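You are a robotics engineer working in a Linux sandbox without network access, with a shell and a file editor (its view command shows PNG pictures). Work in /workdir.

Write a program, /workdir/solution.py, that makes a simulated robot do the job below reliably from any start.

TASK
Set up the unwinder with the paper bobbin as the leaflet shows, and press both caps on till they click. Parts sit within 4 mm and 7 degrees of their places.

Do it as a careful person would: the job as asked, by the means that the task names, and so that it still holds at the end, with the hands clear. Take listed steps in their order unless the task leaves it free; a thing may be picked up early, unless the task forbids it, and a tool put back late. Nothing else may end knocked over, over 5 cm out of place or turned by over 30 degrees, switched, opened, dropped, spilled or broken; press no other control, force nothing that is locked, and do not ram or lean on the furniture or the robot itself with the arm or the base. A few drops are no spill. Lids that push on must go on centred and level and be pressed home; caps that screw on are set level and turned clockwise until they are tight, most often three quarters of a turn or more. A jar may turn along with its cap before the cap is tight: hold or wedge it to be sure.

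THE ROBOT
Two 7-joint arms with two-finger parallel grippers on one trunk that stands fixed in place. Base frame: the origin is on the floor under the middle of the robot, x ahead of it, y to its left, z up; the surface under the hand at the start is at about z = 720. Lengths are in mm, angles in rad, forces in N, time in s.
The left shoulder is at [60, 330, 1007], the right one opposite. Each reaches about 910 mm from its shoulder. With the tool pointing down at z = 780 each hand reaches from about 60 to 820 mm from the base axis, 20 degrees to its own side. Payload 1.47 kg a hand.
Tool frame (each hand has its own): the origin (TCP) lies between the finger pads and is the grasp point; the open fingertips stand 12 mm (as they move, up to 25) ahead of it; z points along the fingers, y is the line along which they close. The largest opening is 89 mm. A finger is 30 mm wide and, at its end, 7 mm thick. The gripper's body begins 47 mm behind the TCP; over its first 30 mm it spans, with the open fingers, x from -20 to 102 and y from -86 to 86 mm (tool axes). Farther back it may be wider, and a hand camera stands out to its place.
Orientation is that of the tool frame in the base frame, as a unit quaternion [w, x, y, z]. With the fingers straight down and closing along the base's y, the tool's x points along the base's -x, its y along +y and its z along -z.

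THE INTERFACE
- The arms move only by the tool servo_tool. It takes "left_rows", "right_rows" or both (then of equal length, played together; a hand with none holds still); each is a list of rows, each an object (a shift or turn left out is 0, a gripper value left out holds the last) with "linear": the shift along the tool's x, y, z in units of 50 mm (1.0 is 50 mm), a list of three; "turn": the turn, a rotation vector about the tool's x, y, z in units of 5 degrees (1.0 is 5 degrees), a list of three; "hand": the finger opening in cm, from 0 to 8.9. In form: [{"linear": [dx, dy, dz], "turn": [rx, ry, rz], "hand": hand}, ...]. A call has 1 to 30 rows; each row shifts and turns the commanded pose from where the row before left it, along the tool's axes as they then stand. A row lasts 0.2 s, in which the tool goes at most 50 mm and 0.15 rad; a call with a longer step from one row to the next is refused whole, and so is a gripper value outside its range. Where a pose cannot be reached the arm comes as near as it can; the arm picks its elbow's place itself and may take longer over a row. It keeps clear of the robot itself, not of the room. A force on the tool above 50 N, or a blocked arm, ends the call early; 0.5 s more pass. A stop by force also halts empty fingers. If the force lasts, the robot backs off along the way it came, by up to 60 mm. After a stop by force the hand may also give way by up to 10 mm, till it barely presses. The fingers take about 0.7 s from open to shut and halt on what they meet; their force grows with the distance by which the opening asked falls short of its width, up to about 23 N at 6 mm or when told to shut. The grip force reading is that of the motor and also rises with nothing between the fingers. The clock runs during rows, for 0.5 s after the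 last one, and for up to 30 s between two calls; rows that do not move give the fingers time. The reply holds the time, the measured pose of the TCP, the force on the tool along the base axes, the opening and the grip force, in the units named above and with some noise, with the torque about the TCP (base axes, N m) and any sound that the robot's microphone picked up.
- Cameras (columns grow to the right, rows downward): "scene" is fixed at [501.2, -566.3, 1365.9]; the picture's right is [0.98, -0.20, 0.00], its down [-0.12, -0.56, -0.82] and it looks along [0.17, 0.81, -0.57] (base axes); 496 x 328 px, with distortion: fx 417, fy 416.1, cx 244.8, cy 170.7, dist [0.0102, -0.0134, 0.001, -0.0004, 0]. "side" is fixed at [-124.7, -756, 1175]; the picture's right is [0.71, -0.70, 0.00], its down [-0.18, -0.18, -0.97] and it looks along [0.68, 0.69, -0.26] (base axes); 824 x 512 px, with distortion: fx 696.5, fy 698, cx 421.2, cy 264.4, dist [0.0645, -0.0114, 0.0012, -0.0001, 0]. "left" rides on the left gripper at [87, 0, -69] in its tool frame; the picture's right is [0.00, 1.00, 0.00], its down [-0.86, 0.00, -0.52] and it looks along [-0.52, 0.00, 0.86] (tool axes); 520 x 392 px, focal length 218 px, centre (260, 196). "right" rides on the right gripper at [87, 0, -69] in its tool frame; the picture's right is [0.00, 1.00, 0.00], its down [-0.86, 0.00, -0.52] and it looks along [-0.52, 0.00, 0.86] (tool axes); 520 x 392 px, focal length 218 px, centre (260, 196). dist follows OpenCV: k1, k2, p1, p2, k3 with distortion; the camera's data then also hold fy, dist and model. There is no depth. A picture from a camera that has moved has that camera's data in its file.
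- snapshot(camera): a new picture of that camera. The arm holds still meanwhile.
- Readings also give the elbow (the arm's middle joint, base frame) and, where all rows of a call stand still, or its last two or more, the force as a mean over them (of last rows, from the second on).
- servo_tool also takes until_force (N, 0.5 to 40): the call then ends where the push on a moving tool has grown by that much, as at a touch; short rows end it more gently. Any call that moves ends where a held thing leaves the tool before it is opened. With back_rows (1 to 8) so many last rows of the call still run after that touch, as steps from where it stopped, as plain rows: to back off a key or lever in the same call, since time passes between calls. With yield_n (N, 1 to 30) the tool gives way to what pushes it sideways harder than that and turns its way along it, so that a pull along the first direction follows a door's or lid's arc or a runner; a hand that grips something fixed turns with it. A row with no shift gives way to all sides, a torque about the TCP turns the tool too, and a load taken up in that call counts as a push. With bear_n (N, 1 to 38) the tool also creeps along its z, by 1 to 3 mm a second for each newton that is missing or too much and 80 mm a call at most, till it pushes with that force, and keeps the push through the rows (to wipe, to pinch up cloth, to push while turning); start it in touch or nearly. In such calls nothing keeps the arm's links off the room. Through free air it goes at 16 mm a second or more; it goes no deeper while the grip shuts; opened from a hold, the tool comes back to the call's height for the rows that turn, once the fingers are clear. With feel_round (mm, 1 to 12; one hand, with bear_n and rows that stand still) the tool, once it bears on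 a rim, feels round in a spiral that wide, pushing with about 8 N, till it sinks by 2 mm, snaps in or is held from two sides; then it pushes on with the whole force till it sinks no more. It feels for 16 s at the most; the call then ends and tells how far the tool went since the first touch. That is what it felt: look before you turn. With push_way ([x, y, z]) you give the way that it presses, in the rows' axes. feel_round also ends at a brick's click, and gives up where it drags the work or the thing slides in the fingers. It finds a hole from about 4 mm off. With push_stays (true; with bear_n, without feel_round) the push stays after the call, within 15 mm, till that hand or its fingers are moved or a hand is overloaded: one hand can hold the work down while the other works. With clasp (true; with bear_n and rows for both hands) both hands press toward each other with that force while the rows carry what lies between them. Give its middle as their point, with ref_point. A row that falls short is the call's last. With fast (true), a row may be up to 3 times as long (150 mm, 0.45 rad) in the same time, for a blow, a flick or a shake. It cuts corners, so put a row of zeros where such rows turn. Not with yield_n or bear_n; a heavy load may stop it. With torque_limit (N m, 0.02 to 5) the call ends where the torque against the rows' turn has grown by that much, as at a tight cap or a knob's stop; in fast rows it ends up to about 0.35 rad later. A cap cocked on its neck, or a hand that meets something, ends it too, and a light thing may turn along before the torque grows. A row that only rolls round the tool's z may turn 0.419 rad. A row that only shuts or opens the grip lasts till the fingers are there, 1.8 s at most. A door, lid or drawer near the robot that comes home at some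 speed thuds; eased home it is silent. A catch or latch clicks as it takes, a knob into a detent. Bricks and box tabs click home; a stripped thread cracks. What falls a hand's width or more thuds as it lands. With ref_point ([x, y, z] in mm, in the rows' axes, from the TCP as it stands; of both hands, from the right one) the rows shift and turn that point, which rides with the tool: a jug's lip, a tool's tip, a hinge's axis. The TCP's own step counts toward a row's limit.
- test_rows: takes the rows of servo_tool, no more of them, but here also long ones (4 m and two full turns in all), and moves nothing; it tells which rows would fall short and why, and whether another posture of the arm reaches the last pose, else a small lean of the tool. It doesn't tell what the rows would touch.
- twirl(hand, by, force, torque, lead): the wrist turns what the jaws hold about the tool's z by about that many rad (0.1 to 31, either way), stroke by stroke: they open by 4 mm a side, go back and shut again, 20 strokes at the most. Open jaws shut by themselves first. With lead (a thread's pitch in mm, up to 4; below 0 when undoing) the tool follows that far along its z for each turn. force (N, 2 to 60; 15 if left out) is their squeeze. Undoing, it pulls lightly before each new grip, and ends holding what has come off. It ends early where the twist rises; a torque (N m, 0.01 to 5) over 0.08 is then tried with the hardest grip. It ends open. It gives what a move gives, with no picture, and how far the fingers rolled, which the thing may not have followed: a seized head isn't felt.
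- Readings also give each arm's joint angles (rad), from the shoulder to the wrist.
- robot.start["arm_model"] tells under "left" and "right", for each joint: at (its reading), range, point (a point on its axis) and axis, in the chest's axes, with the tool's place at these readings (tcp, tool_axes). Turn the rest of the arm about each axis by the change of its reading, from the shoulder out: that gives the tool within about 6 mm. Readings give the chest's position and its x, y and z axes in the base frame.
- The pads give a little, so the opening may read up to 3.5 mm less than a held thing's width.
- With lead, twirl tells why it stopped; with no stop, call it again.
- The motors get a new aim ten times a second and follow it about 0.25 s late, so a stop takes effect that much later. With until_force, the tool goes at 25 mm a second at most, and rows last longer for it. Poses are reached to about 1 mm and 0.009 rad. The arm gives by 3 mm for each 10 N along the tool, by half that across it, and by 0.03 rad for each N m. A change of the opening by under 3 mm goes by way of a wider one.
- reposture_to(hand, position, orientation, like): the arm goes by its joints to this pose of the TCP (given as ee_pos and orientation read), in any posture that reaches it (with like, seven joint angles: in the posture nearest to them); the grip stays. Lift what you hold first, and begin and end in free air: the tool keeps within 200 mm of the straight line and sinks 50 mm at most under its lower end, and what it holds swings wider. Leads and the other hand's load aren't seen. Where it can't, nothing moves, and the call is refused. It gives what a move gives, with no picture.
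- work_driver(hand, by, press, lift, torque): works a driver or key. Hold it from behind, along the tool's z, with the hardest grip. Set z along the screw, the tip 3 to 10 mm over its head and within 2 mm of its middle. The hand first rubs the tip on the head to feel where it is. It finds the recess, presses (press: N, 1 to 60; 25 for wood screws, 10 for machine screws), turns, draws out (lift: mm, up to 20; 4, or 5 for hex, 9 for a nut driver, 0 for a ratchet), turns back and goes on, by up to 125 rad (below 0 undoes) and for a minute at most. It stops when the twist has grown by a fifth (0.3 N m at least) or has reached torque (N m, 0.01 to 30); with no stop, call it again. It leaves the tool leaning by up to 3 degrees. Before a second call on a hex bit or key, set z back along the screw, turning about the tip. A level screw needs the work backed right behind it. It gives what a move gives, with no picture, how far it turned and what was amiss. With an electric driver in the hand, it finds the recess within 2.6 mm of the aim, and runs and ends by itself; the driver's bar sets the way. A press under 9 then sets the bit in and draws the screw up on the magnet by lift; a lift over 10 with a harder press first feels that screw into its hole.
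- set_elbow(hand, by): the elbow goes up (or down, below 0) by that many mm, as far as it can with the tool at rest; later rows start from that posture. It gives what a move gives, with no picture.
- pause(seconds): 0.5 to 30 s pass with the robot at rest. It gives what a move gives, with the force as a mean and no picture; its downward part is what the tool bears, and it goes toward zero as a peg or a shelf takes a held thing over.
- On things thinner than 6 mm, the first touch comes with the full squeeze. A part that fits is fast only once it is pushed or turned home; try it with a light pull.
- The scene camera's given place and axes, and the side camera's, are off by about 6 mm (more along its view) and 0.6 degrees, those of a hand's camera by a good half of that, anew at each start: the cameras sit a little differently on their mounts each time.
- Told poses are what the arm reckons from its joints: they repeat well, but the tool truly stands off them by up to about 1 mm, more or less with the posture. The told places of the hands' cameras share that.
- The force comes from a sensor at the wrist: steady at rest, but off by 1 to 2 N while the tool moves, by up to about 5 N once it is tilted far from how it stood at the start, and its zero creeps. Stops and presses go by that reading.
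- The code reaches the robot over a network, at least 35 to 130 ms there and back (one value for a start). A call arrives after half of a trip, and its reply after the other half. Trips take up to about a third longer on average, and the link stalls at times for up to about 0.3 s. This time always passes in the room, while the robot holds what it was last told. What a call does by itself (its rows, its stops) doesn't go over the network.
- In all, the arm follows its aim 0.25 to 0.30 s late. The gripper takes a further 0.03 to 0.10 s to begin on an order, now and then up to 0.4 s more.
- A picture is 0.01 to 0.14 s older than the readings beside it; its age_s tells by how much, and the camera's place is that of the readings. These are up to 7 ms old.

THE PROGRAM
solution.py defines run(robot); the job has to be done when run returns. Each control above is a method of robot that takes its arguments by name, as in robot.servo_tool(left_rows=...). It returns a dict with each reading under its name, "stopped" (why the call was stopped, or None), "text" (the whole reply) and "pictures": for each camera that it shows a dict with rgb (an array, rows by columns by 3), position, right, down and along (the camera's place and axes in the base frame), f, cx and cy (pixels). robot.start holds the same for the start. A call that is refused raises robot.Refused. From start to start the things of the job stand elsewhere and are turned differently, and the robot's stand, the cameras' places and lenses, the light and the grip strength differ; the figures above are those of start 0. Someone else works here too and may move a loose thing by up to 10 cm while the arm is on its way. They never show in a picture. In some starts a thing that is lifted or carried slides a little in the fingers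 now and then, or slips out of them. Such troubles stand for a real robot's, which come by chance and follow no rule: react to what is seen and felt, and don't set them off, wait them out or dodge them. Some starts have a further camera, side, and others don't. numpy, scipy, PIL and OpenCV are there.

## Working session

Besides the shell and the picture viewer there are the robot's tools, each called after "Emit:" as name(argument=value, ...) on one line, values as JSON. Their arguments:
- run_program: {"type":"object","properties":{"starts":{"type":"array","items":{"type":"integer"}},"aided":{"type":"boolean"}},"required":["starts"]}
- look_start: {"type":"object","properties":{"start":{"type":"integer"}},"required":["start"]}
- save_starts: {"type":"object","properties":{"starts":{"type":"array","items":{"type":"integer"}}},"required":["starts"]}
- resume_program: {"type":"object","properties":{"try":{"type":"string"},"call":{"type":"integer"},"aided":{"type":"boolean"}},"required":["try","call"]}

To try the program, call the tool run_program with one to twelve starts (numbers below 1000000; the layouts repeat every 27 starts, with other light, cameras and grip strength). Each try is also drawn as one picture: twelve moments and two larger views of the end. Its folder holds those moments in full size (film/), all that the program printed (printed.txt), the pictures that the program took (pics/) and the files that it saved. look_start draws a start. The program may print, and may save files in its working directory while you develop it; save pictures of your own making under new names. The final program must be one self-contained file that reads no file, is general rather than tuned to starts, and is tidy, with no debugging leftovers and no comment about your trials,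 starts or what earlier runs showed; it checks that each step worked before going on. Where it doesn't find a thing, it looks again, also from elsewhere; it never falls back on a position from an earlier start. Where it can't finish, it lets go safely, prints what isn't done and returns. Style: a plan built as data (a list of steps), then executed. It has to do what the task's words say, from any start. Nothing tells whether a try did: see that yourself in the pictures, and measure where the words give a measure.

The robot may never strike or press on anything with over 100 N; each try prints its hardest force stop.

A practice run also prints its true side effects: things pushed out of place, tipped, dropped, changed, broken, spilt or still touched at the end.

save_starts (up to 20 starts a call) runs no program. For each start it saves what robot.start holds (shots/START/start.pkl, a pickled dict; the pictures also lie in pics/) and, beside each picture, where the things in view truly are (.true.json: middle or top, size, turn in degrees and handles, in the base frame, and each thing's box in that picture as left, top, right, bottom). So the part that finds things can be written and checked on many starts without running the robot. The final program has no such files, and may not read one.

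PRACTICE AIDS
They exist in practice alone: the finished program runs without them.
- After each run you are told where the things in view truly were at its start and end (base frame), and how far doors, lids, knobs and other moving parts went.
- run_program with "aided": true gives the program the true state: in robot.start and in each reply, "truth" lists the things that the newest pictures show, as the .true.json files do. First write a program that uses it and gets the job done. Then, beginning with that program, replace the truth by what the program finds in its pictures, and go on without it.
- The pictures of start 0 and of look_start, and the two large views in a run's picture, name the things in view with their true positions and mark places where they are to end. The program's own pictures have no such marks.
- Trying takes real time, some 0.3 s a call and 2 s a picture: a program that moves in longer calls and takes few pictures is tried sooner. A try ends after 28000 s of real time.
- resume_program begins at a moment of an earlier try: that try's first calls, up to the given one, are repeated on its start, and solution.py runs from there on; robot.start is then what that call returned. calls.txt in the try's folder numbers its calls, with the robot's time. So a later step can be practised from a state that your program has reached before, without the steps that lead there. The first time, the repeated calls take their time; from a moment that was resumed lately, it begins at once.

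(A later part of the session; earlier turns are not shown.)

```bash
cd /workdir && sed -n 1,700p solution.py
```

```text
"""Sets up the paper unwinder as its leaflet shows.

The hand cameras find the stand and the parts by fitting their known outlines to the pictures.
Each part is picked from its tray, measured in the fingers and slid on to its shaft by feel.
Lengths are in mm, forces in N, angles in degrees; poses are 4 x 4 matrices.
"""
import math
from contextlib import suppress
from dataclasses import dataclass, replace
from functools import cached_property, lru_cache
from itertools import islice, product

import cv2
import numpy as np
from scipy.spatial import ConvexHull
from scipy.spatial.transform import Rotation

TABLE = 720.0
TRAY = 727.8


class Trouble(Exception):
    """A step cannot be carried on as it was begun."""


class Lost(Trouble):
    """The part is no longer in the fingers."""


class Refused(Trouble):
    """The robot would not take an order."""


class GiveUp(Exception):
    """Trying again would not help."""


# ---------------------------------------------------------------- poses and shapes

def shift(x=0.0, y=0.0, z=0.0):
    pose = np.eye(4)
    pose[:3, 3] = x, y, z
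    return pose


def turn(x=0.0, y=0.0, z=0.0):
    """The turn by a rotation vector."""
    pose = np.eye(4)
    pose[:3, :3] = cv2.Rodrigues(np.radians(np.array([x, y, z], float)))[0]
    return pose


def nudge(six):
    return shift(*six[:3]) @ turn(*six[3:6])


def standing(x, y, z, yaw, pitch=0.0):
    return shift(x, y, z) @ turn(z=yaw) @ turn(x=pitch)


def place_of(pose):
    """Where a pose is, with the yaw and the pitch of its y axis."""
    x, y, z = pose[:3, 1]
    return np.r_[pose[:3, 3], np.degrees([math.atan2(-x, y), math.atan2(z, math.hypot(x, y))])]


def aligned(pose, other):
    """The pose with the same place and y line that is turned least from the other."""
    axis = other[:3, :3].T @ pose[:3, 1]
    _, _, _, yaw, pitch = place_of(np.outer(np.r_[axis * np.sign(axis[1]), 0], np.ones(4)))
    return shift(*(pose - other)[:3, 3]) @ other @ standing(0, 0, 0, yaw, pitch)


def inverse(pose):
    return np.linalg.inv(pose)


def carry(pose, points):
    return np.asarray(points, float) @ pose[:3, :3].T + pose[:3, 3]


def turn_between(a, b):
    """The rotation vector, in a's axes, that turns a into b."""
    return Rotation.from_matrix(a[:3, :3].T @ b[:3, :3]).as_rotvec(degrees=True)


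def apart(a, b):
    return float(np.linalg.norm(a[:3, 3] - b[:3, 3]))


def between(start, goal, step):
    """Poses at most a step and 7 degrees apart on the straight line after start, up to goal."""
    spin = turn_between(start, goal)
    count = max(1, math.ceil(apart(start, goal) / step), math.ceil(np.linalg.norm(spin) / 7))
    return [shift(*(goal - start)[:3, 3] * share) @ start @ turn(*spin * share)
            for share in np.arange(1, count + 1) / count]


class Solid:
    """The convex hull of some points."""

    def __init__(self, points, shiny=False):
        self.points = np.asarray(points, float)
        self.shiny = shiny
        self.middle = self.points.mean(0)
        self.reach = np.linalg.norm(self.points - self.middle, axis=1).max()
        hull = ConvexHull(self.points)
        faces = hull.equations
        self.planes = np.unique(faces.round(5), axis=0)
        edges = np.array([(*np.delete(corners, k), i, j) for i, corners in enumerate(hull.simplices)
                          for k, j in enumerate(hull.neighbors[i])
                          if i < j and faces[i, :3] @ faces[j, :3] < 1 - 1e-7])
        self.ends = self.points[edges[:, :2]]
        self.sides = faces[edges[:, 2:]]

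    def outline(self, eye):
        """The ends of the edges that make up the outline as seen from eye."""
        facing = self.sides @ np.r_[eye, 1] > 0
        return self.ends[facing[:, 0] != facing[:, 1]]

    def hides(self, eye, points, margin):
        rays, middle = points - eye, self.middle - eye
        if not (np.linalg.norm(np.cross(rays, middle), axis=1) < (self.reach + 2) * np.linalg.norm(rays, axis=1)).any():
            return np.zeros(len(points), bool)
        slope = rays @ self.planes[:, :3].T
        share = (margin - self.planes @ np.r_[eye, 1]) / np.where(slope == 0, 1e-9, slope)
        enters = np.where(slope < 0, share, -np.inf).max(1)
        leaves = np.where(slope >= 0, share, np.inf).min(1)
        return (enters < leaves) & (enters < 1) & (leaves > 0)

    def distance(self, points):
        """About how far the points lie outside; below zero for those inside."""
        return (points @ self.planes[:, :3].T + self.planes[:, 3]).max(1)

    @cached_property
    def skin(self):
        """Points along all edges."""
        points = [np.linspace(a, b, int(np.linalg.norm(b - a) / 8) + 2) for a, b in self.ends]
        return np.unique(np.concatenate(points).round(3), axis=0)


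def rod(x, z, y0, y1, radius, bevel=0.5, shiny=False):
    """A cylinder along y with bevelled ends."""
    angles = (np.arange(48) + 0.5) * np.pi / 24
    rings = [(y0, radius - bevel), (y0 + bevel, radius), (y1 - bevel, radius), (y1, radius - bevel)]
    return Solid([(x + 1.0014 * r * np.cos(a), y, z + 1.0014 * r * np.sin(a)) for y, r in rings for a in angles],
                 shiny)


def slab(corners, y0, y1):
    return Solid([(x, y, z) for y in (y0, y1) for x, z in corners])


def box(x0, x1, y0, y1, z0, z1):
    return slab([(x0, z0), (x1, z0), (x1, z1), (x0, z1)], y0, y1)


def gap(solids, pose, obstacles):
    """About the least distance between solids at a pose and (solid, pose) obstacles; 50 if it is more."""
    least = 50.0
    for other, place in obstacles:
        across = inverse(place) @ pose
        for solid in solids:
            corners = carry(across, solid.points)
            if np.r_[corners.min(0) - other.points.max(0), other.points.min(0) - corners.max(0)].max() < least:
                least = min(least, other.distance(carry(across, solid.skin)).min(),
                            solid.distance(carry(inverse(across), other.skin)).min())
    return least


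# ---------------------------------------------------------------- the things
# The stand's frame: its origin is on the table under the shoulder of the axle, y runs along the
# shafts toward the upright, z is up. A part's frame: its middle, with y along its bore.

@dataclass(frozen=True)
class Shaft:
    x: float
    z: float
    collar_radius: float
    radius: float
    stub_radius: float
    shoulder: float     # y where the collar ends
    step: float         # y where the thin end begins
    tip: float

    def solids(self):
        return [rod(self.x, self.z, self.shoulder, 23.9, self.collar_radius, shiny=True),
                rod(self.x, self.z, self.step, self.shoulder, self.radius, shiny=True),
                rod(self.x, self.z, self.tip, self.step, self.stub_radius, shiny=True)]


AXLE = Shaft(0.0, 105.0, 12.85, 5.9, 4.3, 0.0, -74.2, -84.8)
PIN = Shaft(-92.5, 61.8, 7.8, 4.25, 2.7, -9.4, -72.2, -82.4)
STAND_BODY = [box(-115.4, 59.7, -21.1, 58.6, 0, 6.5),
              slab([(-111.5, 6.5), (50.3, 6.5), (23.5, 119.7), (14.2, 129.2), (-22.1, 129.5), (-108.7, 80.1)],
                   23.9, 33.5)]
STAND = STAND_BODY + AXLE.solids() + PIN.solids()


class Part:
    """A round part with a bore along its axis. A cap's bore is open toward +y only."""

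    def __init__(self, name, colour, diameter, length, bore, bevel, weight, cap=False):
        self.name, self.colour, self.radius, self.length = name, colour, diameter / 2, length
        self.bore, self.weight, self.cap = bore, weight, cap
        self.solid = rod(0, 0, -length / 2, length / 2, self.radius, bevel)
        self.filling = np.array([(r * math.cos(angle), y * length, r * math.sin(angle))
                                 for r in self.radius * np.array([0.35, 0.6, 0.85]) for y in (-0.38, -0.13, 0.13, 0.38)
                                 for angle in np.arange(0, 6.2, 0.35)])

    def height(self, pitch):
        """How far its middle is above its lowest point."""
        return self.radius * math.cos(math.radians(pitch)) + self.length / 2 * abs(math.sin(math.radians(pitch)))


DISC = Part("brake disc", "grey", 47.8, 9, 13, 0.7, 0.3)
FLANGE = Part("side flange", "red", 119.8, 9, 13, 0.7, 0.8)
HUB = Part("wooden hub", "brown", 35.9, 45, 13, 2.0, 0.4)
BOBBIN = Part("paper bobbin", "tan", 100.3, 44, 37, 0.3, 2.3)
AXLE_CAP = Part("axle cap", "black", 30, 18, 9, 0.4, 0.1, cap=True)
ROLLER = Part("guide roller", "white", 24.2, 62.2, 10, 0.5, 0.4)
PIN_CAP = Part("pin cap", "yellow", 21, 16, 6, 0.4, 0.1, cap=True)

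# Colours as log(red / green), log(blue / green) and log(green), less those of the table: mean, spread.
COLOURS = {
    "green": ((0.0, 0.0, -0.05), (0.04, 0.04, 0.25)),
    "wood": ((0.48, -0.25, -0.10), (0.035, 0.035, 0.2)),
    "blue": ((-0.25, 0.55, -0.55), (0.2, 0.17, 0.5)),
    "red": ((1.15, 0.0, -0.9), (0.22, 0.15, 0.5)),
    "grey": ((0.17, 0.18, -0.5), (0.05, 0.06, 0.3)),
    "black": ((0.18, 0.18, -0.9), (0.07, 0.08, 0.45)),
    "white": ((0.18, 0.12, 0.45), (0.05, 0.06, 0.22)),
    "tan": ((0.39, -0.20, 0.15), (0.035, 0.04, 0.2)),
    "brown": ((0.49, -0.14, -0.38), (0.05, 0.05, 0.2)),
    "yellow": ((0.35, -1.15, 0.2), (0.08, 0.3, 0.3)),
    "orange": ((0.6, -0.5, 0.0), (0.07, 0.1, 0.22)),
    "purple": ((0.48, 0.7, -0.45), (0.1, 0.15, 0.25)),
}
ALIKE = {"grey": "black", "black": "grey"}


# ---------------------------------------------------------------- the gripper, in the tool's frame

OPEN = 89.0
MOUNT = shift(87, 0, -70) @ turn(y=-31.13) @ turn(z=90)


def fingertip(width):
    """How far the fingertips stand ahead of the tool point: they swing forward as they close."""
    return math.sqrt(55 ** 2 - (width / 2 - 9) ** 2) - 30.0


@lru_cache
def fingers(width):
    tip, y = fingertip(width), width / 2
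    solids = []
    for side in (-1, 1):
        link = [(y + 2, tip - 46), (y + 11, tip - 37), (y + 20, tip - 42), (y + 36, tip - 60), (11, -76), (45, -91)]
        solids += [box(-16, 16, side * y, side * (y + 7), tip - 42, tip),
                   box(-9, 9, side * (y + 6), side * (y + 11.5), tip - 45, tip - 13),
                   Solid([(x, side * a, b) for x in (-18, 18) for a, b in link])]
    return solids


PALM = [Solid([(a * x, b * y, z) for a in (-1, 1) for b in (-1, 1)
               for x, y, z in ((22, 38, -47), (24, 52, -77), (38, 52, -110), (38, 52, -250))])]
BODY = PALM + [box(68, 106, -20, 20, -100, -52), box(-62, -30, -25, 25, -140, -90)]


def hand_points(width):
    return np.concatenate([solid.points for solid in fingers(width) + BODY])


def lowest(tool, width):
    return carry(tool, hand_points(width))[:, 2].min()


def finger_marks(width):
    """Points on clean edges of the open fingers, with the way along each edge and the way out of it."""
    y = width / 2
    edges = [((12, y, 10.0), (-12, y, 10.0), (0, -1, 1), 8),
             ((-13.8, y, 6), (-13.8, y, -16), (-1, -1, 0), 10),
             ((16.5, y + 3.2, 8.85), (16.5, y + 5.6, 8.85), (1, 0, 1), 4),
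             ((16.5, y + 6.86, 6), (16.5, y + 6.86, -4), (1, 1, 0), 8)]
    marks = [np.array([point, np.subtract(b, a) / 20, np.multiply(out, 0.3)]) * (1, side, 1)
             for side in (-1, 1) for a, b, out, count in edges for point in np.linspace(a, b, count)]
    return np.array(marks).transpose(1, 0, 2)


# ---------------------------------------------------------------- seeing

SATURATED = math.log(255)


def pixels_at(image, where, how=cv2.INTER_LINEAR):
    where = np.asarray(where, np.float32)
    return cv2.remap(image, where[..., 0], where[..., 1], how, borderMode=cv2.BORDER_REPLICATE)


def colour_of_table(tints, last):
    """The middle of the tints that are like the table's last one. At first the greenest are taken for the table."""
    if last is None:
        purple = tints[:, 0] + tints[:, 1]
        last = np.median(tints[purple <= np.percentile(purple, 25)], axis=0)
    alike = np.abs(tints - last)[:, :2].max(1) < 0.08
    return np.median(tints[alike], axis=0) if alike.sum() > 8000 else last


class View:
    """A hand camera's picture, with the tool's pose and opening at that time."""

    def __init__(self, picture, tool, width, mount=MOUNT, table_colour=None):
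        self.tool, self.width, self.mount = tool, width, mount
        self.focal = picture["f"]
        self.centre = np.array([picture["cx"], picture["cy"]]) - 0.5
        self.size = np.array(picture["rgb"].shape[1::-1])
        rgb = cv2.GaussianBlur(picture["rgb"][..., :3].astype(np.float32), (0, 0), 0.6)
        self.logs = red, green, blue = cv2.split(np.log(rgb + 6))
        self.tint = np.dstack([red - green, blue - green, green])
        gripper = np.zeros(rgb.shape[:2], np.uint8)
        for solid in fingers(width) + PALM:
            corners = carry(inverse(mount), solid.skin)
            corners = self.project(corners[corners[:, 2] > 20]).round().astype(np.int32)
            cv2.fillConvexPoly(gripper, cv2.convexHull(corners), 1)
        self.free = (1 - cv2.dilate(gripper, np.ones((5, 5), np.uint8))).astype(np.float32)
        self.table_colour = colour_of_table(self.tint[self.free > 0], table_colour)
        rgb *= max(1.0, 135 / math.exp(self.table_colour[2]))
        self.channels = rgb @ np.array([[0.3, 0.3, 0.3], [1, -1, 0], [0.5, 0.5, -1]], np.float32).T
        self.maps = {"dark": np.clip(2.2 - 0.45 * np.log(rgb.mean(2) + 10), 0, 1) * 1.5}

    @property
    def camera(self):
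        return self.tool @ self.mount

    def project(self, points):
        """Pixels of points given in the camera's frame."""
        return points[..., :2] / np.maximum(points[..., 2:], 1) * self.focal + self.centre

    def inside(self, where):
        return ((where > 4) & (where < self.size - 5)).all(-1)

    def at_height(self, pixel, z):
        eye = self.camera[:3, 3]
        ray = self.camera[:3, :3] @ np.r_[(pixel - self.centre) / self.focal, 1]
        return eye + ray * (z - eye[2]) / ray[2]

    def odds(self, mean, spread):
        """How well each pixel suits a colour. A channel that is at its limit may truly be higher."""
        redder, bluer, bright = np.float32(mean) + self.table_colour
        red, green, blue = self.logs
        green = np.where(green > SATURATED, np.maximum(green, blue - bluer), green)
        red = np.where(red > SATURATED, np.maximum(red, green + redder), red)
        misses = (red - green - redder, blue - green - bluer, green - bright)
        squares = sum((miss / width) ** 2 for miss, width in zip(misses, spread))
        return (1 + squares / 5) ** -4 / math.sqrt(math.prod(spread))

    def colour(self, name):
        """For each pixel, the chance that it has that colour."""
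        if name not in self.maps:
            odds = {other: self.odds(*colour) for other, colour in COLOURS.items()}
            total = sum(odds.values()) + 0.005
            self.maps.update({other: odds[other] / (total - odds.get(ALIKE.get(other), 0)) for other in odds})
        return self.maps[name]

    def edges(self, where, normals, reach, colour=None, brightness=1.0):
        """How far along each normal the edge lies, and how strong it is.
< truncated lines 367-415 >
...=()):
        """Which points, given in the camera's frame, nothing hides."""
        keep = self.view.inside(self.view.project(points))
        for solid, pose in [*self.screens, *screens]:
            back = inverse(pose)
            keep &= ~solid.hides(back[:3, 3], carry(back, points), 1.0)
        return keep

    def measure(self, x, reach):
        rough, seen, found = reach > 4, self.seen(x), []
        for solid in self.solids:
            if rough and solid.shiny:
                continue
            points, normals = outline_points(self.view, solid, seen, 2.5)
            keep = self.shown(carry(seen, points), [(other, seen) for other in self.solids if other is not solid])
            found.append(np.c_[points, normals, np.full(len(points), 0.08 if solid.shiny else 0.5)][keep])
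        found = np.concatenate(found)
        return found[:, :3], found[:, 3:5], (self.colour if rough else None), found[:, 5]


class FingerOutline:
    """The open fingers in one view. seen(x) gives the tool's pose in the camera's frame."""

    def __init__(self, view, seen):
        self.view, self.seen = view, seen

    def measure(self, x, reach):
        points, along, out = finger_marks(self.view.width)
        flat, ahead, outside = (self.view.project(carry(self.seen(x), points + d)) for d in (0, along, out))
        normals = (ahead - flat)[:, ::-1] * (1, -1)
        normals *= np.sign(((outside - flat) * normals).sum(1, keepdims=True))
        return points, normals / np.linalg.norm(normals, axis=1, keepdims=True), ("dark" if reach > 3 else None), 1.0


def fit(outlines, start, spread, reaches):
    """Changes the unknowns until the outlines lie on the pictures' edges.

    spread tells how well each is known beforehand. Gives them with the share of points that agree.
    """
    start = np.array(start, float)
    x, pull = start.copy(), (0.6 / np.array(spread, float)) ** 2
    agreeing = []
    for reach in reaches:
        slopes, misses, strengths = [], [], []
        for outline in outlines:
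            points, normals, colour, brightness = outline.measure(x, reach)
            if len(points):
                flat, *moved = (outline.view.project(carry(outline.seen(x + step), points))
                                for step in np.r_[[0 * x], 0.01 * np.eye(len(x))])
                miss, strength = outline.view.edges(flat, normals, reach, colour, brightness)
                slopes.append((((np.array(moved) - flat) * normals).sum(2) / 0.01).T)
                misses.append(miss)
                strengths.append(strength)
        if sum(map(len, misses)) < 10:
            return start, 0.0
        slope, miss, strength = map(np.concatenate, (slopes, misses, strengths))
        step = np.zeros(len(x))
        for scale in (reach, reach / 2, reach / 3, reach / 4):
            weight = np.clip(strength / 8, 0, 1) ** 2 / (1 + ((miss - slope @ step) / scale) ** 2) ** 2
            step = np.linalg.solve(slope.T @ (weight[:, None] * slope) + np.diag(pull),
                                   slope.T @ (weight * miss) - pull * (x - start))
        x = x + step
        agreeing = (np.abs(miss - slope @ step) < 0.8) & (strength > 4)
    return x, float(np.mean(agreeing))


def attitudes(part, widest=90, pitches=(0,)):
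    """The yaws and pitches to try in a search for a part."""
    fine = 5 if part.radius > 40 else 9
    return [(yaw, pitch) for pitch in pitches for yaw in
            (np.arange(-widest, widest + 1, fine) if pitch == 0 else np.arange(0, 360 if pitch < 90 else 1, 3 * fine))]


def search(view, part, level, tiles, turns):
    """Likely poses of a part whose lowest point is at a level, turned by one of the (yaw, pitch) pairs.

    tiles are the middles (x, y) of the 40 mm squares to look in.
    """
    colour = cv2.GaussianBlur(view.colour(part.colour), (0, 0), 1.0)
    soft = cv2.GaussianBlur(view.channels, (0, 0), 0.8) * np.float32([0.7, 1, 1])
    back = inverse(view.camera)
    grid = np.array([(x, y, 0) for x in np.arange(-19, 20, 2.5) for y in np.arange(-19, 20, 2.5)])
    patch = cv2.blur(colour * view.free, (7, 7))
    found = []
    for x, y in tiles:
        probes = view.project(carry(back, grid + (x, y, level + part.radius)))[None]
        if (pixels_at(patch, probes) * view.inside(probes)).max() < 0.2:
            continue
        for yaw, pitch in turns:
            pose = standing(x, y, level + part.height(pitch), yaw, pitch)
            seen = back @ pose
            spacing = (2 * part.radius + part.length) * view.focal / max(seen[2, 3], 50) / 20
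            points, normals = outline_points(view, part.solid, seen, spacing)
            flat = view.project(carry(seen, points) + (grid @ back[:3, :3].T)[:, None])
            shown = view.inside(flat) * pixels_at(view.free, flat)
            inner, core = flat - 2.5 * normals, (flat + flat.mean(1, keepdims=True)) / 2
            step = np.linalg.norm(pixels_at(soft, flat - 1.7 * normals) - pixels_at(soft, flat + 1.7 * normals), axis=2)
            merit = (2 * step / (step + 12) + np.sqrt(pixels_at(colour, core) * pixels_at(colour, inner))) / 3
            merit = (merit * shown).sum(1) / np.maximum(shown.sum(1), 0.75 * len(points))
            found.append((merit.max(), shift(*grid[merit.argmax()]) @ pose))
    poses = []
    for _, pose in sorted(found, key=lambda entry: -entry[0]):
        if len(poses) < 25 and all(apart(pose, other) > 8 or abs(pose[:3, 1] @ other[:3, 1]) < 0.94 for other in poses):
            poses.append(pose)
    return poses


def settle(views, part, pose, others=(), free=False, reaches=(3, 3, 2, 2, 1.5)):
    """The pose of a part that best fits the views near the given one, and how well it fits, up to 1.

    Unless it is free, the part only slides and turns on its level.
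    """
    def moved(x):
        return shift(*pose[:3, 3] + x[:3]) @ turn(*x[3:]) @ shift(*-pose[:3, 3]) @ pose

    outlines = [Outline(view, [part.solid], part.colour, lambda x, back=inverse(view.camera): back @ moved(x), others)
                for view in views]
    x, _ = fit(outlines, np.zeros(6), (8, 8, 4, 8, 8, 15) if free else (8, 8, 0.15, 0.01, 0.01, 15), reaches)
    qualities = sorted(support(outline, x) * filled(outline, part, x) for outline in outlines)
    return moved(x), qualities[-2:][0]


def support(outline, x):
    """How well edges bear an outline out on all of its sides, up to 1."""
    points, normals, _, _ = outline.measure(x, 2)
    if len(points) < 10:
        return 0.0
    miss, strength = outline.view.edges(outline.view.project(carry(outline.seen(x), points)), normals, 2, None, 0.7)
    agreement = strength ** 2 / (strength ** 2 + 25) * np.exp(-0.5 * (miss / 0.8) ** 2)
    main = np.linalg.eigh(normals.T @ normals)[1].T
    weights = np.clip(np.r_[main, -main] @ normals.T - 0.6, 0, 1)
    return float(np.prod((weights @ agreement + 0.03) / (weights.sum(1) + 0.2)) ** 0.35)


def filled(outline, part, x):
    """How well the colour inside a part's outline suits the part, up to 1."""
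    points = carry(outline.seen(x), part.filling)
    shown = outline.shown(points)
    if shown.mean() < 0.25:
        return 0.0
    colour = pixels_at(outline.view.colour(part.colour), outline.view.project(points[shown])[None])
    return min(1.0, float(np.sqrt(colour).mean()) / 0.7)


def locate(view, part, level, tiles, turns, others=()):
    """The distinct poses in which a part may rest on a level, with their fit, the best first."""
    found = [settle([view], part, pose, others, free=abs(pose[2, 1]) > 0.1)
             for pose in search(view, part, level, tiles, turns)]
    poses = []
    for pose, quality in sorted(found, key=lambda entry: -entry[1]):
        if all(apart(pose, other) > max(25, 0.8 * part.radius) for other, _ in poses):
            poses.append((pose, quality))
    return poses


def resting(part, pose, level):
    """The nearest pose in which a part rests on its rim or on a face."""
    x, y, _, yaw, pitch = place_of(pose)
    pitch = 90 * round(pitch / 90)
    return standing(x, y, level + part.height(pitch), yaw, pitch)


def pin_down(views, part, guesses, others):
    """A part's pose from several views and some guesses at it, and how well it fits, up to 1.

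    A pose in which it rests level on the table or a tray is preferred to one that fits about as well.
    """
    found = [settle(views, part, guess, others, True, reaches) for guess in guesses
             for reaches in ((3, 3, 3, 2, 2, 1.5), (9, 6, 4, 3, 2, 2, 1.5))]
    pose, best = max(found, key=lambda entry: entry[1])
    roughs = guesses + [rough for rough, quality in found if quality >= 0.6 * best]
    found = [settle(views, part, resting(part, rough, level), others) for rough in roughs
             for level in (TRAY, TABLE) if apart(resting(part, rough, level), rough) < 6]
    off_level = min(apart(rest, pose) + part.radius * math.dist(rest[:3, 1], pose[:3, 1])
                    for rest in (resting(part, pose, TRAY), resting(part, pose, TABLE)))
    doubtful = off_level < 4 or carry(pose, part.solid.points)[:, 2].min() < TABLE - 2.5
    return max([(pose, (0.45 if doubtful else 0.8) * best), *found], key=lambda entry: entry[1])


def round_about(pose):
    return [pose[:2, 3] + (x, y) for x in (-20, 20) for y in (-20, 20)]


def hollowness(view, part, pose):
    """How strongly a view speaks for a cap's hole being in its +y face; below zero if it speaks against."""
    eye = carry(inverse(pose), view.camera[:3, 3])
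    rings = [[(r * math.cos(angle), math.copysign(part.length / 2, eye[1]), r * math.sin(angle))
              for angle in np.arange(0, 6.2, 0.4)] for r in part.radius * np.array([0.06, 0.16, 0.26, 0.62])]
    flat = view.project(carry(inverse(view.camera) @ pose, rings))
    *middle, rest = pixels_at(view.tint, flat)[..., 2]
    darker = min(np.percentile(np.median(rest) - np.array(middle), 85), 0.6)
    return float((darker - 0.15) * (eye[1] / np.linalg.norm(eye)) ** 3 * pixels_at(view.free, flat).min())


def right_way_round(views, part, pose):
    """The pose, turned end for end if the views show that a cap's hole is in its other face."""
    wrong = part.cap and sum(hollowness(view, part, pose) for view in views) < -0.005
    return pose @ turn(z=180) if wrong else pose


def silhouette(view, solid, pose):
    flat = view.project(carry(inverse(view.camera) @ pose, solid.points))
    mask = np.zeros(view.free.shape, np.uint8)
    return cv2.fillConvexPoly(mask, cv2.convexHull(np.clip(16 * flat, -1e5, 1e5).astype(np.int32)), 1, shift=4)


def stand_guess(view):
    """The stand's rough place (x, y, z, yaw) from the largest blue patch, or None."""
    blue = view.colour("blue") * view.free
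    count, _, stats, middles = cv2.connectedComponentsWithStats((blue > 0.5).astype(np.uint8))
    if count < 2 or stats[1:, 4].max() < 600:
        return None
    middle = view.at_height(middles[1 + stats[1:, 4].argmax()], TABLE + 30)
    gain = (blue - 0.4) * view.free

    def merit(place):
        return gain[sum(silhouette(view, solid, standing(*place)) for solid in STAND_BODY) > 0].sum()

    def climb(place):
        for size in (8, 4, 2, 1):
            steps = [sign * size * axis for axis in np.eye(4)[[0, 1, 3]] for sign in (-1, 1)]
            while merit(better := max((place + step for step in steps), key=merit)) > merit(place):
                place = better
        return place

    return max((climb(np.array([middle[0] + 25, middle[1] - 20, TABLE, yaw])) for yaw in (-40, 0, 40)), key=merit)


def calibrate(views, place):
    """The stand's place and the camera's true mount from several views of the stand and the fingers."""
    outlines = []
    for view in views:
        outlines.append(FingerOutline(view, lambda x: inverse(MOUNT @ nudge(x[4:]))))
        outlines.append(Outline(view, STAND, "blue", lambda x, tool=view.tool:
                                inverse(tool @ MOUNT @ nudge(x[4:])) @ standing(*x[:4])))
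    x, share = fit(outlines, np.r_[place, np.zeros(6)], (30, 30, 0.4, 10, 2, 2, 3, 0.12, 0.12, 0.12),
                   (16, 16, 12, 8, 6, 4, 3, 2, 2, 2))
    return x[:4], MOUNT @ nudge(x[4:]), share


def wall_beside(view, stand):
    """The y at which the table ends on the left of the stand, or as far as it is seen."""
    ys = np.arange(stand[1, 3] + 100, stand[1, 3] + 800, 4)
    points = np.array([(x, y, TABLE) for y in ys for x in stand[0, 3] + np.arange(-120, 180, 10)])
    flat = view.project(carry(inverse(view.camera), points)).reshape(len(ys), -1, 2)
    green = (pixels_at(view.colour("green"), flat) * view.inside(flat)).mean(1)
    return float(ys[np.cumsum(green - 0.3).argmax()])


def refit(view, part, pose, spread, starts, others=()):
    """A part's pose near the given one, tried from several nudges of it, and how well it fits, up to 1."""
    outline = Outline(view, [part.solid], part.colour, lambda x: inverse(view.camera) @ pose @ nudge(x), others)
    found = []
    for start in starts:
        x, _ = fit([outline], start, spread, (4, 4, 3, 2, 2, 1.5))
        found.append((support(outline, x) * filled(outline, part, x), x))
    quality, x = max(found, key=lambda entry: entry[0] / (1 + np.abs(entry[1]).sum() / 100))
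    return pose @ nudge(x), quality


def seen_in_hand(view, part, expected, on_faces, others):
    """The pose of a held part that may have slid from the expected one, and how well it fits, up to 1."""
    if on_faces:
        pace = min(5.5, part.radius / 5)
        slides = [(pace * x, 0, pace * z, 0, 0, 0) for x in range(-3, 4) for z in range(-3, 2)]
        return refit(view, part, expected, (3, 0.5, 3, 1, 0.01, 1), [np.zeros(6), *slides], others)
    tips, spread = ((0,), 0.3) if part.cap else ((-20, -10, 0, 10, 20), 4)
    slides = [(0, y, z, tip, 0, 0) for y in (-4, 0, 4) for z in (-9, -6, -3, 0) for tip in tips]
    seen, quality = refit(view, part, expected, (0.4, 3, 3, spread, 0.01, 1), slides, others)
    # One view tells distance poorly, and a part does not slide along its level axis.
    ray, axis = (seen - view.camera)[:3, 3], expected[:3, 1]
    return shift(*-ray * ((seen - expected)[:3, 3] @ axis) / (ray @ axis)) @ seen, quality


def bare_spots(view, spots, radius, part, pose):
    """The spots (x, y) round which nothing but the table is seen, or a part that lies flat on it."""
    bare = view.colour("green") * view.free
    if apart(resting(part, pose, TABLE), pose) < 2:
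        bare = np.maximum(bare, cv2.dilate(silhouette(view, part.solid, pose), np.ones((7, 7), np.uint8)))
    disc = np.array([(r * math.cos(a), r * math.sin(a), TABLE) for r in np.linspace(0, radius, 6) for a in np.arange(0, 6.3, 0.2)])
    flat = view.project(carry(inverse(view.camera), [disc + (x, y, 0) for x, y in spots]))
    shares = (pixels_at(bare, flat) * view.inside(flat) > 0.3).mean(1)
    return [spot for spot, share in zip(spots, shares) if share > 0.985]


# ---------------------------------------------------------------- the arms
```

```bash
cd /workdir && sed -n 364,418p solution.py
```

```text
    def edges(self, where, normals, reach, colour=None, brightness=1.0):
        """How far along each normal the edge lies, and how strong it is.

        With a colour it is where that colour ends, otherwise any change, brightness counting as told.
        """
        steps = np.arange(-reach - 1, reach + 1.01, 0.25)
        lines = where[:, None] + steps[:, None] * normals[:, None]
        along = normals[:, None, ::-1] * (1, -1)
        image = self.channels if colour is None else self.colour(colour)
        profile = sum(pixels_at(image, lines + k * along, cv2.INTER_CUBIC) for k in (-1, 0, 1)) / 3
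        change, steps = profile[:, 4:] - profile[:, :-4], steps[2:-2]
        if colour is None:
            change[..., 0] *= np.reshape(brightness, (-1, 1))
            change = np.linalg.norm(change, axis=2)
        else:
            change = 50 * np.maximum(-change, 0)
        peaks = (change[:, 1:-1] >= change[:, :-2]) & (change[:, 1:-1] > change[:, 2:])
        merit = peaks * np.sqrt(change[:, 1:-1]) * np.exp(-0.5 * (steps[1:-1] / reach) ** 2)
        best, rows = merit.argmax(1) + 1, np.arange(len(where))
        before, top, after = (change[rows, best + k] for k in (-1, 0, 1))
        between = np.clip(0.5 * (before - after) / np.minimum(before - 2 * top + after, -1e-6), -1, 1)
        return steps[best] + 0.25 * between, np.where(merit.max(1) > 0, top, 0)


def outline_points(view, solid, seen, spacing):
    """Points of a solid's outline, in its own frame, and their outward normals in the picture.

    seen is the solid's pose in the camera's frame.
    """
    ends = solid.outline(inverse(seen)[:3, 3])
    flat = view.project(carry(seen, ends))
    ways = flat[:, 1] - flat[:, 0]
    lengths = np.clip(np.linalg.norm(ways, axis=1), 1e-6, 900)
    run = np.cumsum(lengths)
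    marks = np.arange(spacing / 2, run[-1] if len(run) else 0, spacing)
    i = np.searchsorted(run, marks)
    points = ends[i, 1] + ((run[i] - marks) / lengths[i])[:, None] * (ends[i, 0] - ends[i, 1])
    normals = ways[i, ::-1] * (1, -1) / np.linalg.norm(ways[i], axis=1, keepdims=True)
    outward = flat[i, 0] - flat.mean((0, 1))
    return points, normals * np.sign((outward * normals).sum(1, keepdims=True))


class Outline:
    """Some solids in one view. seen(x) gives their pose in the camera's frame for the unknowns x."""

    def __init__(self, view, solids, colour, seen, others=()):
        self.view, self.solids, self.colour, self.seen = view, solids, colour, seen
        self.screens = [(solid, inverse(view.mount)) for solid in fingers(view.width) + PALM]
        self.screens += [(solid, inverse(view.camera) @ pose) for solid, pose in others]

    def shown(self, points, screens=()):
        """Which points, given in the camera's frame, nothing hides."""
        keep = self.view.inside(self.view.project(points))
        for solid, pose in [*self.screens, *screens]:
```

```bash
cd /workdir && sed -n 700,1130p solution.py
```

```text
# ---------------------------------------------------------------- the arms

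DOWN = turn(x=180)


def facing(tilt, yaw=0.0):
    """The tool's turn with the camera on the far side and the fingers tilted away from the robot."""
    return turn(z=yaw) @ turn(y=-tilt) @ DOWN


def looking(target, distance, tool_turn):
    """The tool's pose with which the camera looks at a point from that far."""
    return shift(*np.subtract(target, carry(tool_turn @ MOUNT, (0, 0, distance)))) @ tool_turn


def bearing(tool):
    """The tool's turn as a tilt away from straight down (about x and y) and a twist of the wrist."""
    axis = np.cross((0, 0, -1), tool[:3, 2])
    tilt = axis * math.degrees(math.atan2(np.linalg.norm(axis), -tool[2, 2])) / max(np.linalg.norm(axis), 1e-9)
    return np.r_[tilt[:2], place_of(turn(*-tilt) @ tool @ DOWN)[3]]


def handy(tool):
    """Whether the fingers point downward and the wrist is well short of the end of its twist."""
    return tool[2, 2] < -0.33 and abs(bearing(tool)[2]) < 140


def halfway(a, b):
    """The pose between two tool poses, on the side on which the wrist can twist from one to the other."""
    x, y, twist = (bearing(a) + bearing(b)) / 2
    return shift(*(a + b)[:3, 3] / 2) @ turn(x, y) @ turn(z=twist) @ DOWN


def raised(pose, z):
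    return shift(z=max(0.0, z - pose[2, 3])) @ pose


class Linkage:
    """An arm's joints, as the robot describes them."""

    def __init__(self, start, side):
        model = start["arm_model"][side]
        chest, tool = shift(*start["chest position"]), shift(*model["tcp"])
        chest[:3, :3] = Rotation.from_matrix(np.transpose(start["chest axes"])).as_matrix()
        tool[:3, :3] = Rotation.from_matrix(np.transpose(model["tool_axes"])).as_matrix()
        self.at, self.limits, self.tool = np.array(model["at"]), np.array(model["range"]), chest @ tool
        self.points = carry(chest, model["point"])
        self.axes = np.array(model["axis"]) @ chest[:3, :3].T
        self.wall = math.inf        # the y of a wall on its left

    def forward(self, joints):
        """The tool's pose, how it changes with each joint, and where the joints are."""
        pose, points, axes = np.eye(4), [], []
        for point, axis, angle in zip(self.points, self.axes, np.degrees(joints - self.at)):
            points.append(carry(pose, point))
            axes.append(pose[:3, :3] @ axis)
            pose = pose @ shift(*point) @ turn(*axis * angle) @ shift(*-point)
        tool = pose @ self.tool
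        return tool, np.c_[np.cross(axes, tool[:3, 3] - points) / 300, axes].T, np.array(points)

    def spans(self, pose):
        """Whether the arm is long enough for a pose."""
        x, y, z = carry(inverse(self.tool), self.points[5])
        length = sum(math.dist(self.points[3], self.points[k]) for k in (1, 5)) + math.hypot(x, y)
        return math.dist(carry(pose, (0, 0, z)), self.points[1]) < length

    def solve(self, pose):
        """Joint angles for a pose, with the elbow up, and the arm's play there: 0 if it is out of reach."""
        x, y, _ = pose[:3, 3] - self.points[0]
        joints = np.array([math.atan2(y, x) * self.axes[0, 2], 0.6, 0, 1.4, 0, 1.0, 0])
        low, high = self.limits.T
        for count in range(60):
            tool, slopes, points = self.forward(joints)
            miss = np.r_[(pose - tool)[:3, 3] / 300, tool[:3, :3] @ np.radians(turn_between(tool, pose))]
            undo = slopes.T @ np.linalg.inv(slopes @ slopes.T + (1e-4 + 0.02 * miss @ miss) * np.eye(6))
            twist = joints * (0, 0, 0.5, 0, 0.25, 0, 0.1) * (count < 40)
            change = undo @ miss - (np.eye(7) - undo @ slopes) @ twist
            joints = np.clip(joints + change / max(1, np.abs(change).max() / 0.4), low, high)
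            if np.abs(change).max() < 1e-3:
                break
        if np.linalg.norm(miss) > 0.005:
            return joints, 0.0
        stretch = np.linalg.svd(slopes, compute_uv=False)[-1]
        # Short of the table the wall is not seen, and a sill or a frame may stand out of it.
        room = self.wall - np.where(points[:, 0] > 450, 85, 165) - points[:, 1]
        return joints, float(min(stretch / 0.2, (joints - low).min() / 0.4, (high - joints).min() / 0.4, room.min() / 20))

    def play(self, *poses):
        """The least play at some poses, up to 1."""
        least = 1.0
        for pose in poses:
            least = min(least, self.solve(pose)[1]) if least > 0 else 0.0
        return least


class Arm:
    """One arm with its gripper and camera. aim is the pose that it was last told to take."""

    def __init__(self, robot, side):
        self.robot, self.side = robot, side
        self.linkage = Linkage(robot.start, side)
        self.mount, self.table_colour = MOUNT, None
        self.stand = None       # the stand's pose as this arm finds it
        self.clicked = False
        self.read(robot.start)
        self.aim = self.pose

    def read(self, reply):
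        w, x, y, z = reply[f"{self.side}_orientation"]
        self.pose = shift(*reply[f"{self.side}_ee_pos"])
        self.pose[:3, :3] = Rotation.from_quat([x, y, z, w]).as_matrix()
        self.force = np.array(reply[f"{self.side}_ft_force"])
        self.width = reply[f"{self.side}_gripper_width"]
        self.elbow = np.array(reply[f"{self.side}_elbow"])
        self.stopped = reply["stopped"]
        self.clicked |= any(line.startswith("heard") and ("snap" in line or "click" in line)
                            for line in reply["text"].splitlines())

    def order(self, control, **arguments):
        try:
            self.read(control(**arguments))
        except self.robot.Refused as refusal:
            raise Refused(f"the {self.side} arm refused: {refusal}") from refusal

    def line(self, poses, step):
        """Poses at most a step apart on straight lines from the aim through the given ones."""
        return [pose for start, goal in zip([self.aim, *poses], poses) for pose in between(start, goal, step)]

    def play(self, path, opening=None, **options):
        """Takes one row to each pose. Tells whether the arm got through without a stop."""
        for first in range(0, len(path), 30):
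            poses = [self.aim] + path[first:first + 30]
            rows = [{"linear": ((inverse(a) @ b)[:3, 3] / 50).tolist(), "turn": (turn_between(a, b) / 5).tolist()}
                    for a, b in zip(poses, poses[1:])]
            if opening is not None and first == 0:
                rows[0]["hand"] = min(opening, OPEN) / 10
            self.order(self.robot.servo_tool, **{f"{self.side}_rows": rows}, **options)
            self.aim = self.pose if self.stopped else poses[-1]
            if self.stopped:
                if "left the tool" in self.stopped:
                    self.rest()
                    self.aim = self.pose
                    raise Lost("it slipped out of the fingers")
                return False
        return True

    def move(self, *poses, step=35.0, opening=None):
        """Goes through free air on straight lines and comes to rest."""
        goal = poses[-1]
        if not self.play(self.line(poses, step) + [goal] * 2, opening):
            raise Trouble(f"the {self.side} arm was {self.stopped}")
        if apart(self.pose, goal) > 8 or np.linalg.norm(turn_between(self.pose, goal)) > 5:
            self.ease_off()
            self.aim = self.pose
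            raise Trouble(f"the {self.side} arm did not get where it was sent")

    def ease_off(self):
        """Takes the aim back to where the hand is, so that it presses on nothing."""
        self.play(self.line([self.pose], 35) + [self.pose])

    def overhead(self, pose, z):
        """The pose raised to that height, and drawn in toward the shoulder if it is out of reach there."""
        above = raised(pose, z)
        inward = np.r_[self.linkage.points[0, :2] - pose[:2, 3], 0]
        options = [shift(*inward * share) @ above for share in np.arange(0, 0.25, 0.025)]
        return next((option for option in options if self.linkage.play(option) > 0.5), above)

    def swing(self, pose):
        """Goes by the joints to a pose high in free air, and takes the elbow-up posture there."""
        x, y, z, w = Rotation.from_matrix(pose[:3, :3]).as_quat().tolist()
        try:
            self.order(self.robot.reposture_to, hand=self.side, position=pose[:3, 3].tolist(), orientation=[w, x, y, z],
                       like=self.linkage.solve(pose)[0].tolist())
        except Refused:
            self.move(pose)
        self.aim = self.pose if self.stopped else pose
        if self.stopped:
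            raise Trouble(f"the {self.side} arm was {self.stopped}")

    def lift_elbow(self):
        """Brings the elbow back up if it has sunk toward the trunk."""
        if self.elbow[2] < self.linkage.points[0, 2] + 50:
            with suppress(Refused):
                self.order(self.robot.set_elbow, hand=self.side, by=300)
            self.aim = self.pose

    def feel(self, pose, force, step=1.0):
        """Creeps toward a pose till it meets that force, and eases off. Gives how far short of the pose it ends.

        The arm is soft: to press with a force, it must aim about 1 mm past the touch for each N.
        """
        if self.play(self.line([pose], step) + [pose], until_force=force) and apart(self.pose, pose) > 2:
            self.ease_off()
        return apart(self.pose, pose)

    def along(self, distance):
        """The aim, moved along the shafts."""
        return shift(*self.stand[:3, 1] * distance) @ self.aim

    def push(self, distance, force, step):
        return self.feel(self.along(distance), force, step)

    def rest(self):
        self.play([self.aim] * 3)

    def grip(self, opening):
        self.play([self.aim], opening)

    def retreat(self, distance):
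        self.move(self.aim @ shift(z=-distance), step=10)

    def look(self):
        picture = self.robot.snapshot(camera=self.side)
        view = View(picture["pictures"][self.side], self.pose, self.width, self.mount, self.table_colour)
        self.table_colour = view.table_colour
        return view


# ---------------------------------------------------------------- grips
# A grip is given in the part's frame, with the tool coming from +z.

SIDEWAYS = turn(z=-90) @ DOWN
ALL_ROUND = tuple(range(0, 360, 20))


@dataclass(frozen=True, eq=False)
class Grip:
    pose: np.ndarray
    width: float
    tilts: tuple = (0,)     # the turns about the part's axis with which it may be picked, the best first
    slack: float = 12.0     # the fingers come that much wider
    floor: float = 4.0      # and keep that far above what the part lies on
    pitch: float = 0.0      # a part that is put down is let go at that pitch
    skew: tuple = (0, 0, 0)     # the turn that the fingers give the part as they shut
    shut: float = 0.0       # the opening that they are told to take

    @property
    def on_faces(self):
        return abs(self.pose[1, 1]) > 0.9

    @property
    def back_off(self):
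        """How far the opened fingers go back along the part's axis before they are drawn away."""
        return 0.0 if self.on_faces else 12.0

    @property
    def for_flat(self):
        """Whether it is meant for a part that lies on its +y face."""
        return self.tilts is ALL_ROUND


def corner(y, z, lean, width):
    """The tool's pose astride the y axis, leaning along it, with the fingertips' leading corners at (y, z)."""
    return shift(0, y, z) @ turn(x=lean) @ SIDEWAYS @ shift(16, 0, -fingertip(width))


def by_faces(part, clear):
    """The fingers on a part's two faces, their tips that far from its axis."""
    tilts = (25, 35, 15, 45, 5, 55, -5, -15, -25, -35)
    return Grip(shift(z=clear + fingertip(part.length)) @ DOWN, part.length, tilts, slack=20)


def by_rim(part, inset):
    """The fingers across a part's diameter, that far back from the face that goes on first."""
    grips = []
    for lean, tilt in sorted(product((0, 5, 10, 15, 20, 25), (0, 8, 15, 25)), key=lambda pair: pair[0] + 1.5 * pair[1]):
        dip = 32 * math.sin(math.radians(lean))
        depth = min(13.0, part.radius - 5 - dip - (part.radius + 13) * math.sin(math.radians(tilt)))
        if depth + dip * min(part.length / 64, 0.5) >= 2.5:
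            pose = corner(part.length / 2 - inset, -depth, lean, 2 * part.radius)
            grips.append(Grip(pose, 2 * part.radius, tuple(dict.fromkeys((tilt, -tilt)))))
    return grips + from_flat(part, inset)


def from_flat(part, inset, leans=(45, 55, 35), pitch=0):
    """The fingers across the diameter of a part that lies on its face, their corners that far above the table."""
    return [Grip(corner(part.length / 2 - inset, 0, lean, 2 * part.radius), 2 * part.radius, ALL_ROUND, floor=0.5, pitch=pitch)
            for lean in leans]


def by_wall(part, lean, side, pitch):
    """One finger on the rim of a wide part that lies on its face, and the other with its corner in the bore.

    In a narrow bore the squeeze is light, since a hard one would wedge the corner out.
    """
    half = 0.27 * part.bore
    inner, slope = math.sqrt(part.bore ** 2 / 4 - half ** 2), math.radians(2 * lean)
    width = part.radius - inner
    pose = corner(half * math.sin(slope) - part.length / 2, -half * math.cos(slope), lean, width)
    return Grip(shift(x=side * (inner + width / 2 + 1)) @ pose, width, ALL_ROUND, slack=0.45 * part.bore, floor=1.0,
                pitch=pitch, shut=part.radius - 0.64 * part.bore)


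def astride(part, width, pose, depth, tilt, skew, floor):
    """The grip with the fingertips that far past a pose, or as far as the floor allows. None if it has no hold."""
    turned, pose = turn(*skew) @ turn(y=-tilt), pose @ shift(z=depth - fingertip(width))
    up = (turned @ pose)[2, :3] * (1, 0, 1)
    for slack in np.arange(8, min(45, OPEN - width), 4):
        x, _, z = up / (up @ up) * max(0, floor - part.radius - lowest(turned @ pose, width + slack))
        if abs(x) > 13 or depth + z < 2.5:
            return None
        if gap(fingers(width + slack) + PALM, turned @ pose @ shift(x, 0, z), [(part.solid, np.eye(4))]) > 3.5:
            return Grip(pose @ shift(x, 0, z), width, (tilt,), slack, 2.0, skew=skew)
    return None


@lru_cache
def for_moving(part):
    """Grips from all sides that serve to move a part that stands on its rim, the plainest first."""
    wide, options = part.radius > 40, []
    for floor, shallow, skew, slope in product((2.5,) if wide else (2.5, 10.5), (0, 1), (0, -15, 15, -30, 30),
                                               (-20, 0, 15, 30, 42, 52, 60, 67)):
        depth, effort = 6 if shallow else 12, 40 * shallow + abs(skew) + abs(slope - 10) / 2 + 3 * floor
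        on_faces = shift(z=part.radius - 18 + 6 * shallow if wide else 0.55 * part.radius * shallow) @ DOWN
        on_rim = shift(y=shallow * (part.length / 2 - 3)) @ turn(x=-slope) @ SIDEWAYS
        options += [(effort + abs(cant), astride(part, part.length, on_faces, depth, slope, (cant, 0, skew), floor))
                    for cant in (0, -18, 18)]
        options += [(effort + abs(tilt), astride(part, 2 * part.radius, on_rim, depth, tilt, (0, 0, skew), floor))
                    for tilt in (0, -15, 15, -30, 30)]
    return [grip for _, grip in sorted(options, key=lambda entry: entry[0]) if grip is not None]


def for_raising(part):
    """Grips that serve to turn a part that lies on its face on to its rim, and others that only move it."""
    if part.radius > 40:
        return [by_wall(part, lean, side, pitch) for lean, pitch in ((45, 0), (35, 0), (60, -90)) for side in (1, -1)]
    grips = []
    for lean, pitch in ((55, 20), (45, 15)) if part.length > part.radius else ():
        back, down = 32 * math.cos(math.radians(lean)), 32 * math.sin(math.radians(lean))
        z = down - part.radius + (2.5 - (1 + back) * math.sin(math.radians(pitch))) / math.cos(math.radians(pitch))
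        pose = corner(part.length / 2 - 1, z, lean, 2 * part.radius)
        grips.append(Grip(pose, 2 * part.radius, ALL_ROUND, floor=-1.0, pitch=-pitch))
    return grips + from_flat(part, 2.0, (75, 60, 45, 33, 23), -90)


# ---------------------------------------------------------------- the plan

@dataclass(frozen=True, eq=False)
class Step:
    """Puts a part on a shaft. seat is the y, in the stand's frame, where its leading face belongs."""
    part: Part
    shaft: Shaft
    seat: float
    grips: list
    side: str               # the arm of choice, and the side of the stand where the part waits
    short: float = 0.0      # fingers on its faces must stop that far before the seat
    regrip: Grip = None     # they go on from there with this grip; without one they push it home

    def place(self, face):
        """The part's pose in the stand's frame with its leading face at that y."""
        return shift(self.shaft.x, face - self.part.length / 2, self.shaft.z)

    @property
    def ledges(self):
        """The y of each edge that the held part has to get over."""
        if self.part is BOBBIN:
            return [self.seat - HUB.length]
        return [y for y in (self.shaft.tip, self.shaft.step) if y < self.seat - self.short - 4]


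PLAN = [
    Step(DISC, AXLE, 0.0, [by_faces(DISC, 9.0), *from_flat(DISC, 1.5)], "left", 16.0, by_faces(DISC, 15.5)),
    Step(FLANGE, AXLE, -9.0, [by_faces(FLANGE, 28.0)], "left"),
    Step(HUB, AXLE, -18.0, by_rim(HUB, 8.0), "right"),
    Step(BOBBIN, AXLE, -18.0, [by_faces(BOBBIN, 23.0)], "right", 17.0),
    Step(FLANGE, AXLE, -63.0, [by_faces(FLANGE, 28.0)], "left", 13.0),
    Step(AXLE_CAP, AXLE, -74.2, by_rim(AXLE_CAP, 3.0), "right"),
    Step(ROLLER, PIN, -9.4, by_rim(ROLLER, 15.0), "left"),
    Step(PIN_CAP, PIN, -72.2, by_rim(PIN_CAP, 2.0), "right"),
]
BEFORE_TIP = 7.0
HOVER = 70.0
RETREAT = 60.0
MARGINS = (3.0, -3.0)   # the room that the hand needs at a pick: as a rule, and where it has to feel its way in
VANTAGES = ((0, 31), (35, 31), (0, 62), (-35, 31), (55, 31), (0, 0), (35, 55), (-35, 55), (35, 5), (-35, 5),
            (-55, 31), (55, 55), (68, 31), (55, 5))     # slants and tilts of the tool for a close look


# ---------------------------------------------------------------- finding a way

@dataclass(eq=False)
class Loose:
    """A part that is not yet put on. Unless it is known, the pose is only where it last was."""
    part: Part
    pose: np.ndarray
    known: bool = True

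    @property
    def flat(self):
        return abs(self.pose[2, 1]) > 0.7

    @property
    def ends(self):
        """Its pose with either face leading: first a cap's open face, else the one that looks most toward +y."""
        ends = [standing(*place_of(self.pose @ turn(z=half))) for half in (0, 180)]
        return ends if self.part.cap else sorted(ends, key=lambda pose: -pose[1, 1])

    @property
    def bottom(self):
        return carry(self.pose, self.part.solid.points)[:, 2].min()

    @property
    def aloft(self):
        return self.bottom > TRAY + 15


@dataclass
class Way:
    """How one arm picks a part and where it takes it: on to its shaft, or to a spot on the table."""
    arm: Arm
    thing: Loose
    place: np.ndarray           # the part's pose, turned as the grip needs it
    grip: Grip
    out: np.ndarray = None      # the shift that takes it out from under whatever is above it
    roll: float = 0.0           # its turn about the shaft
    spot: np.ndarray = None     # the part's pose where it is let go on the table, turned as the grip needs it
    rest: np.ndarray = None     # and the thing's pose once it has come to rest there

    @property
    def tool(self):
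        return self.place @ self.grip.pose

    @property
    def opening(self):
        return self.grip.width + self.grip.slack


def choose(options):
    """Of (play, option) pairs, the first with full play, else the one with the most."""
    best = (0.0, None)
    for entry in options:
```

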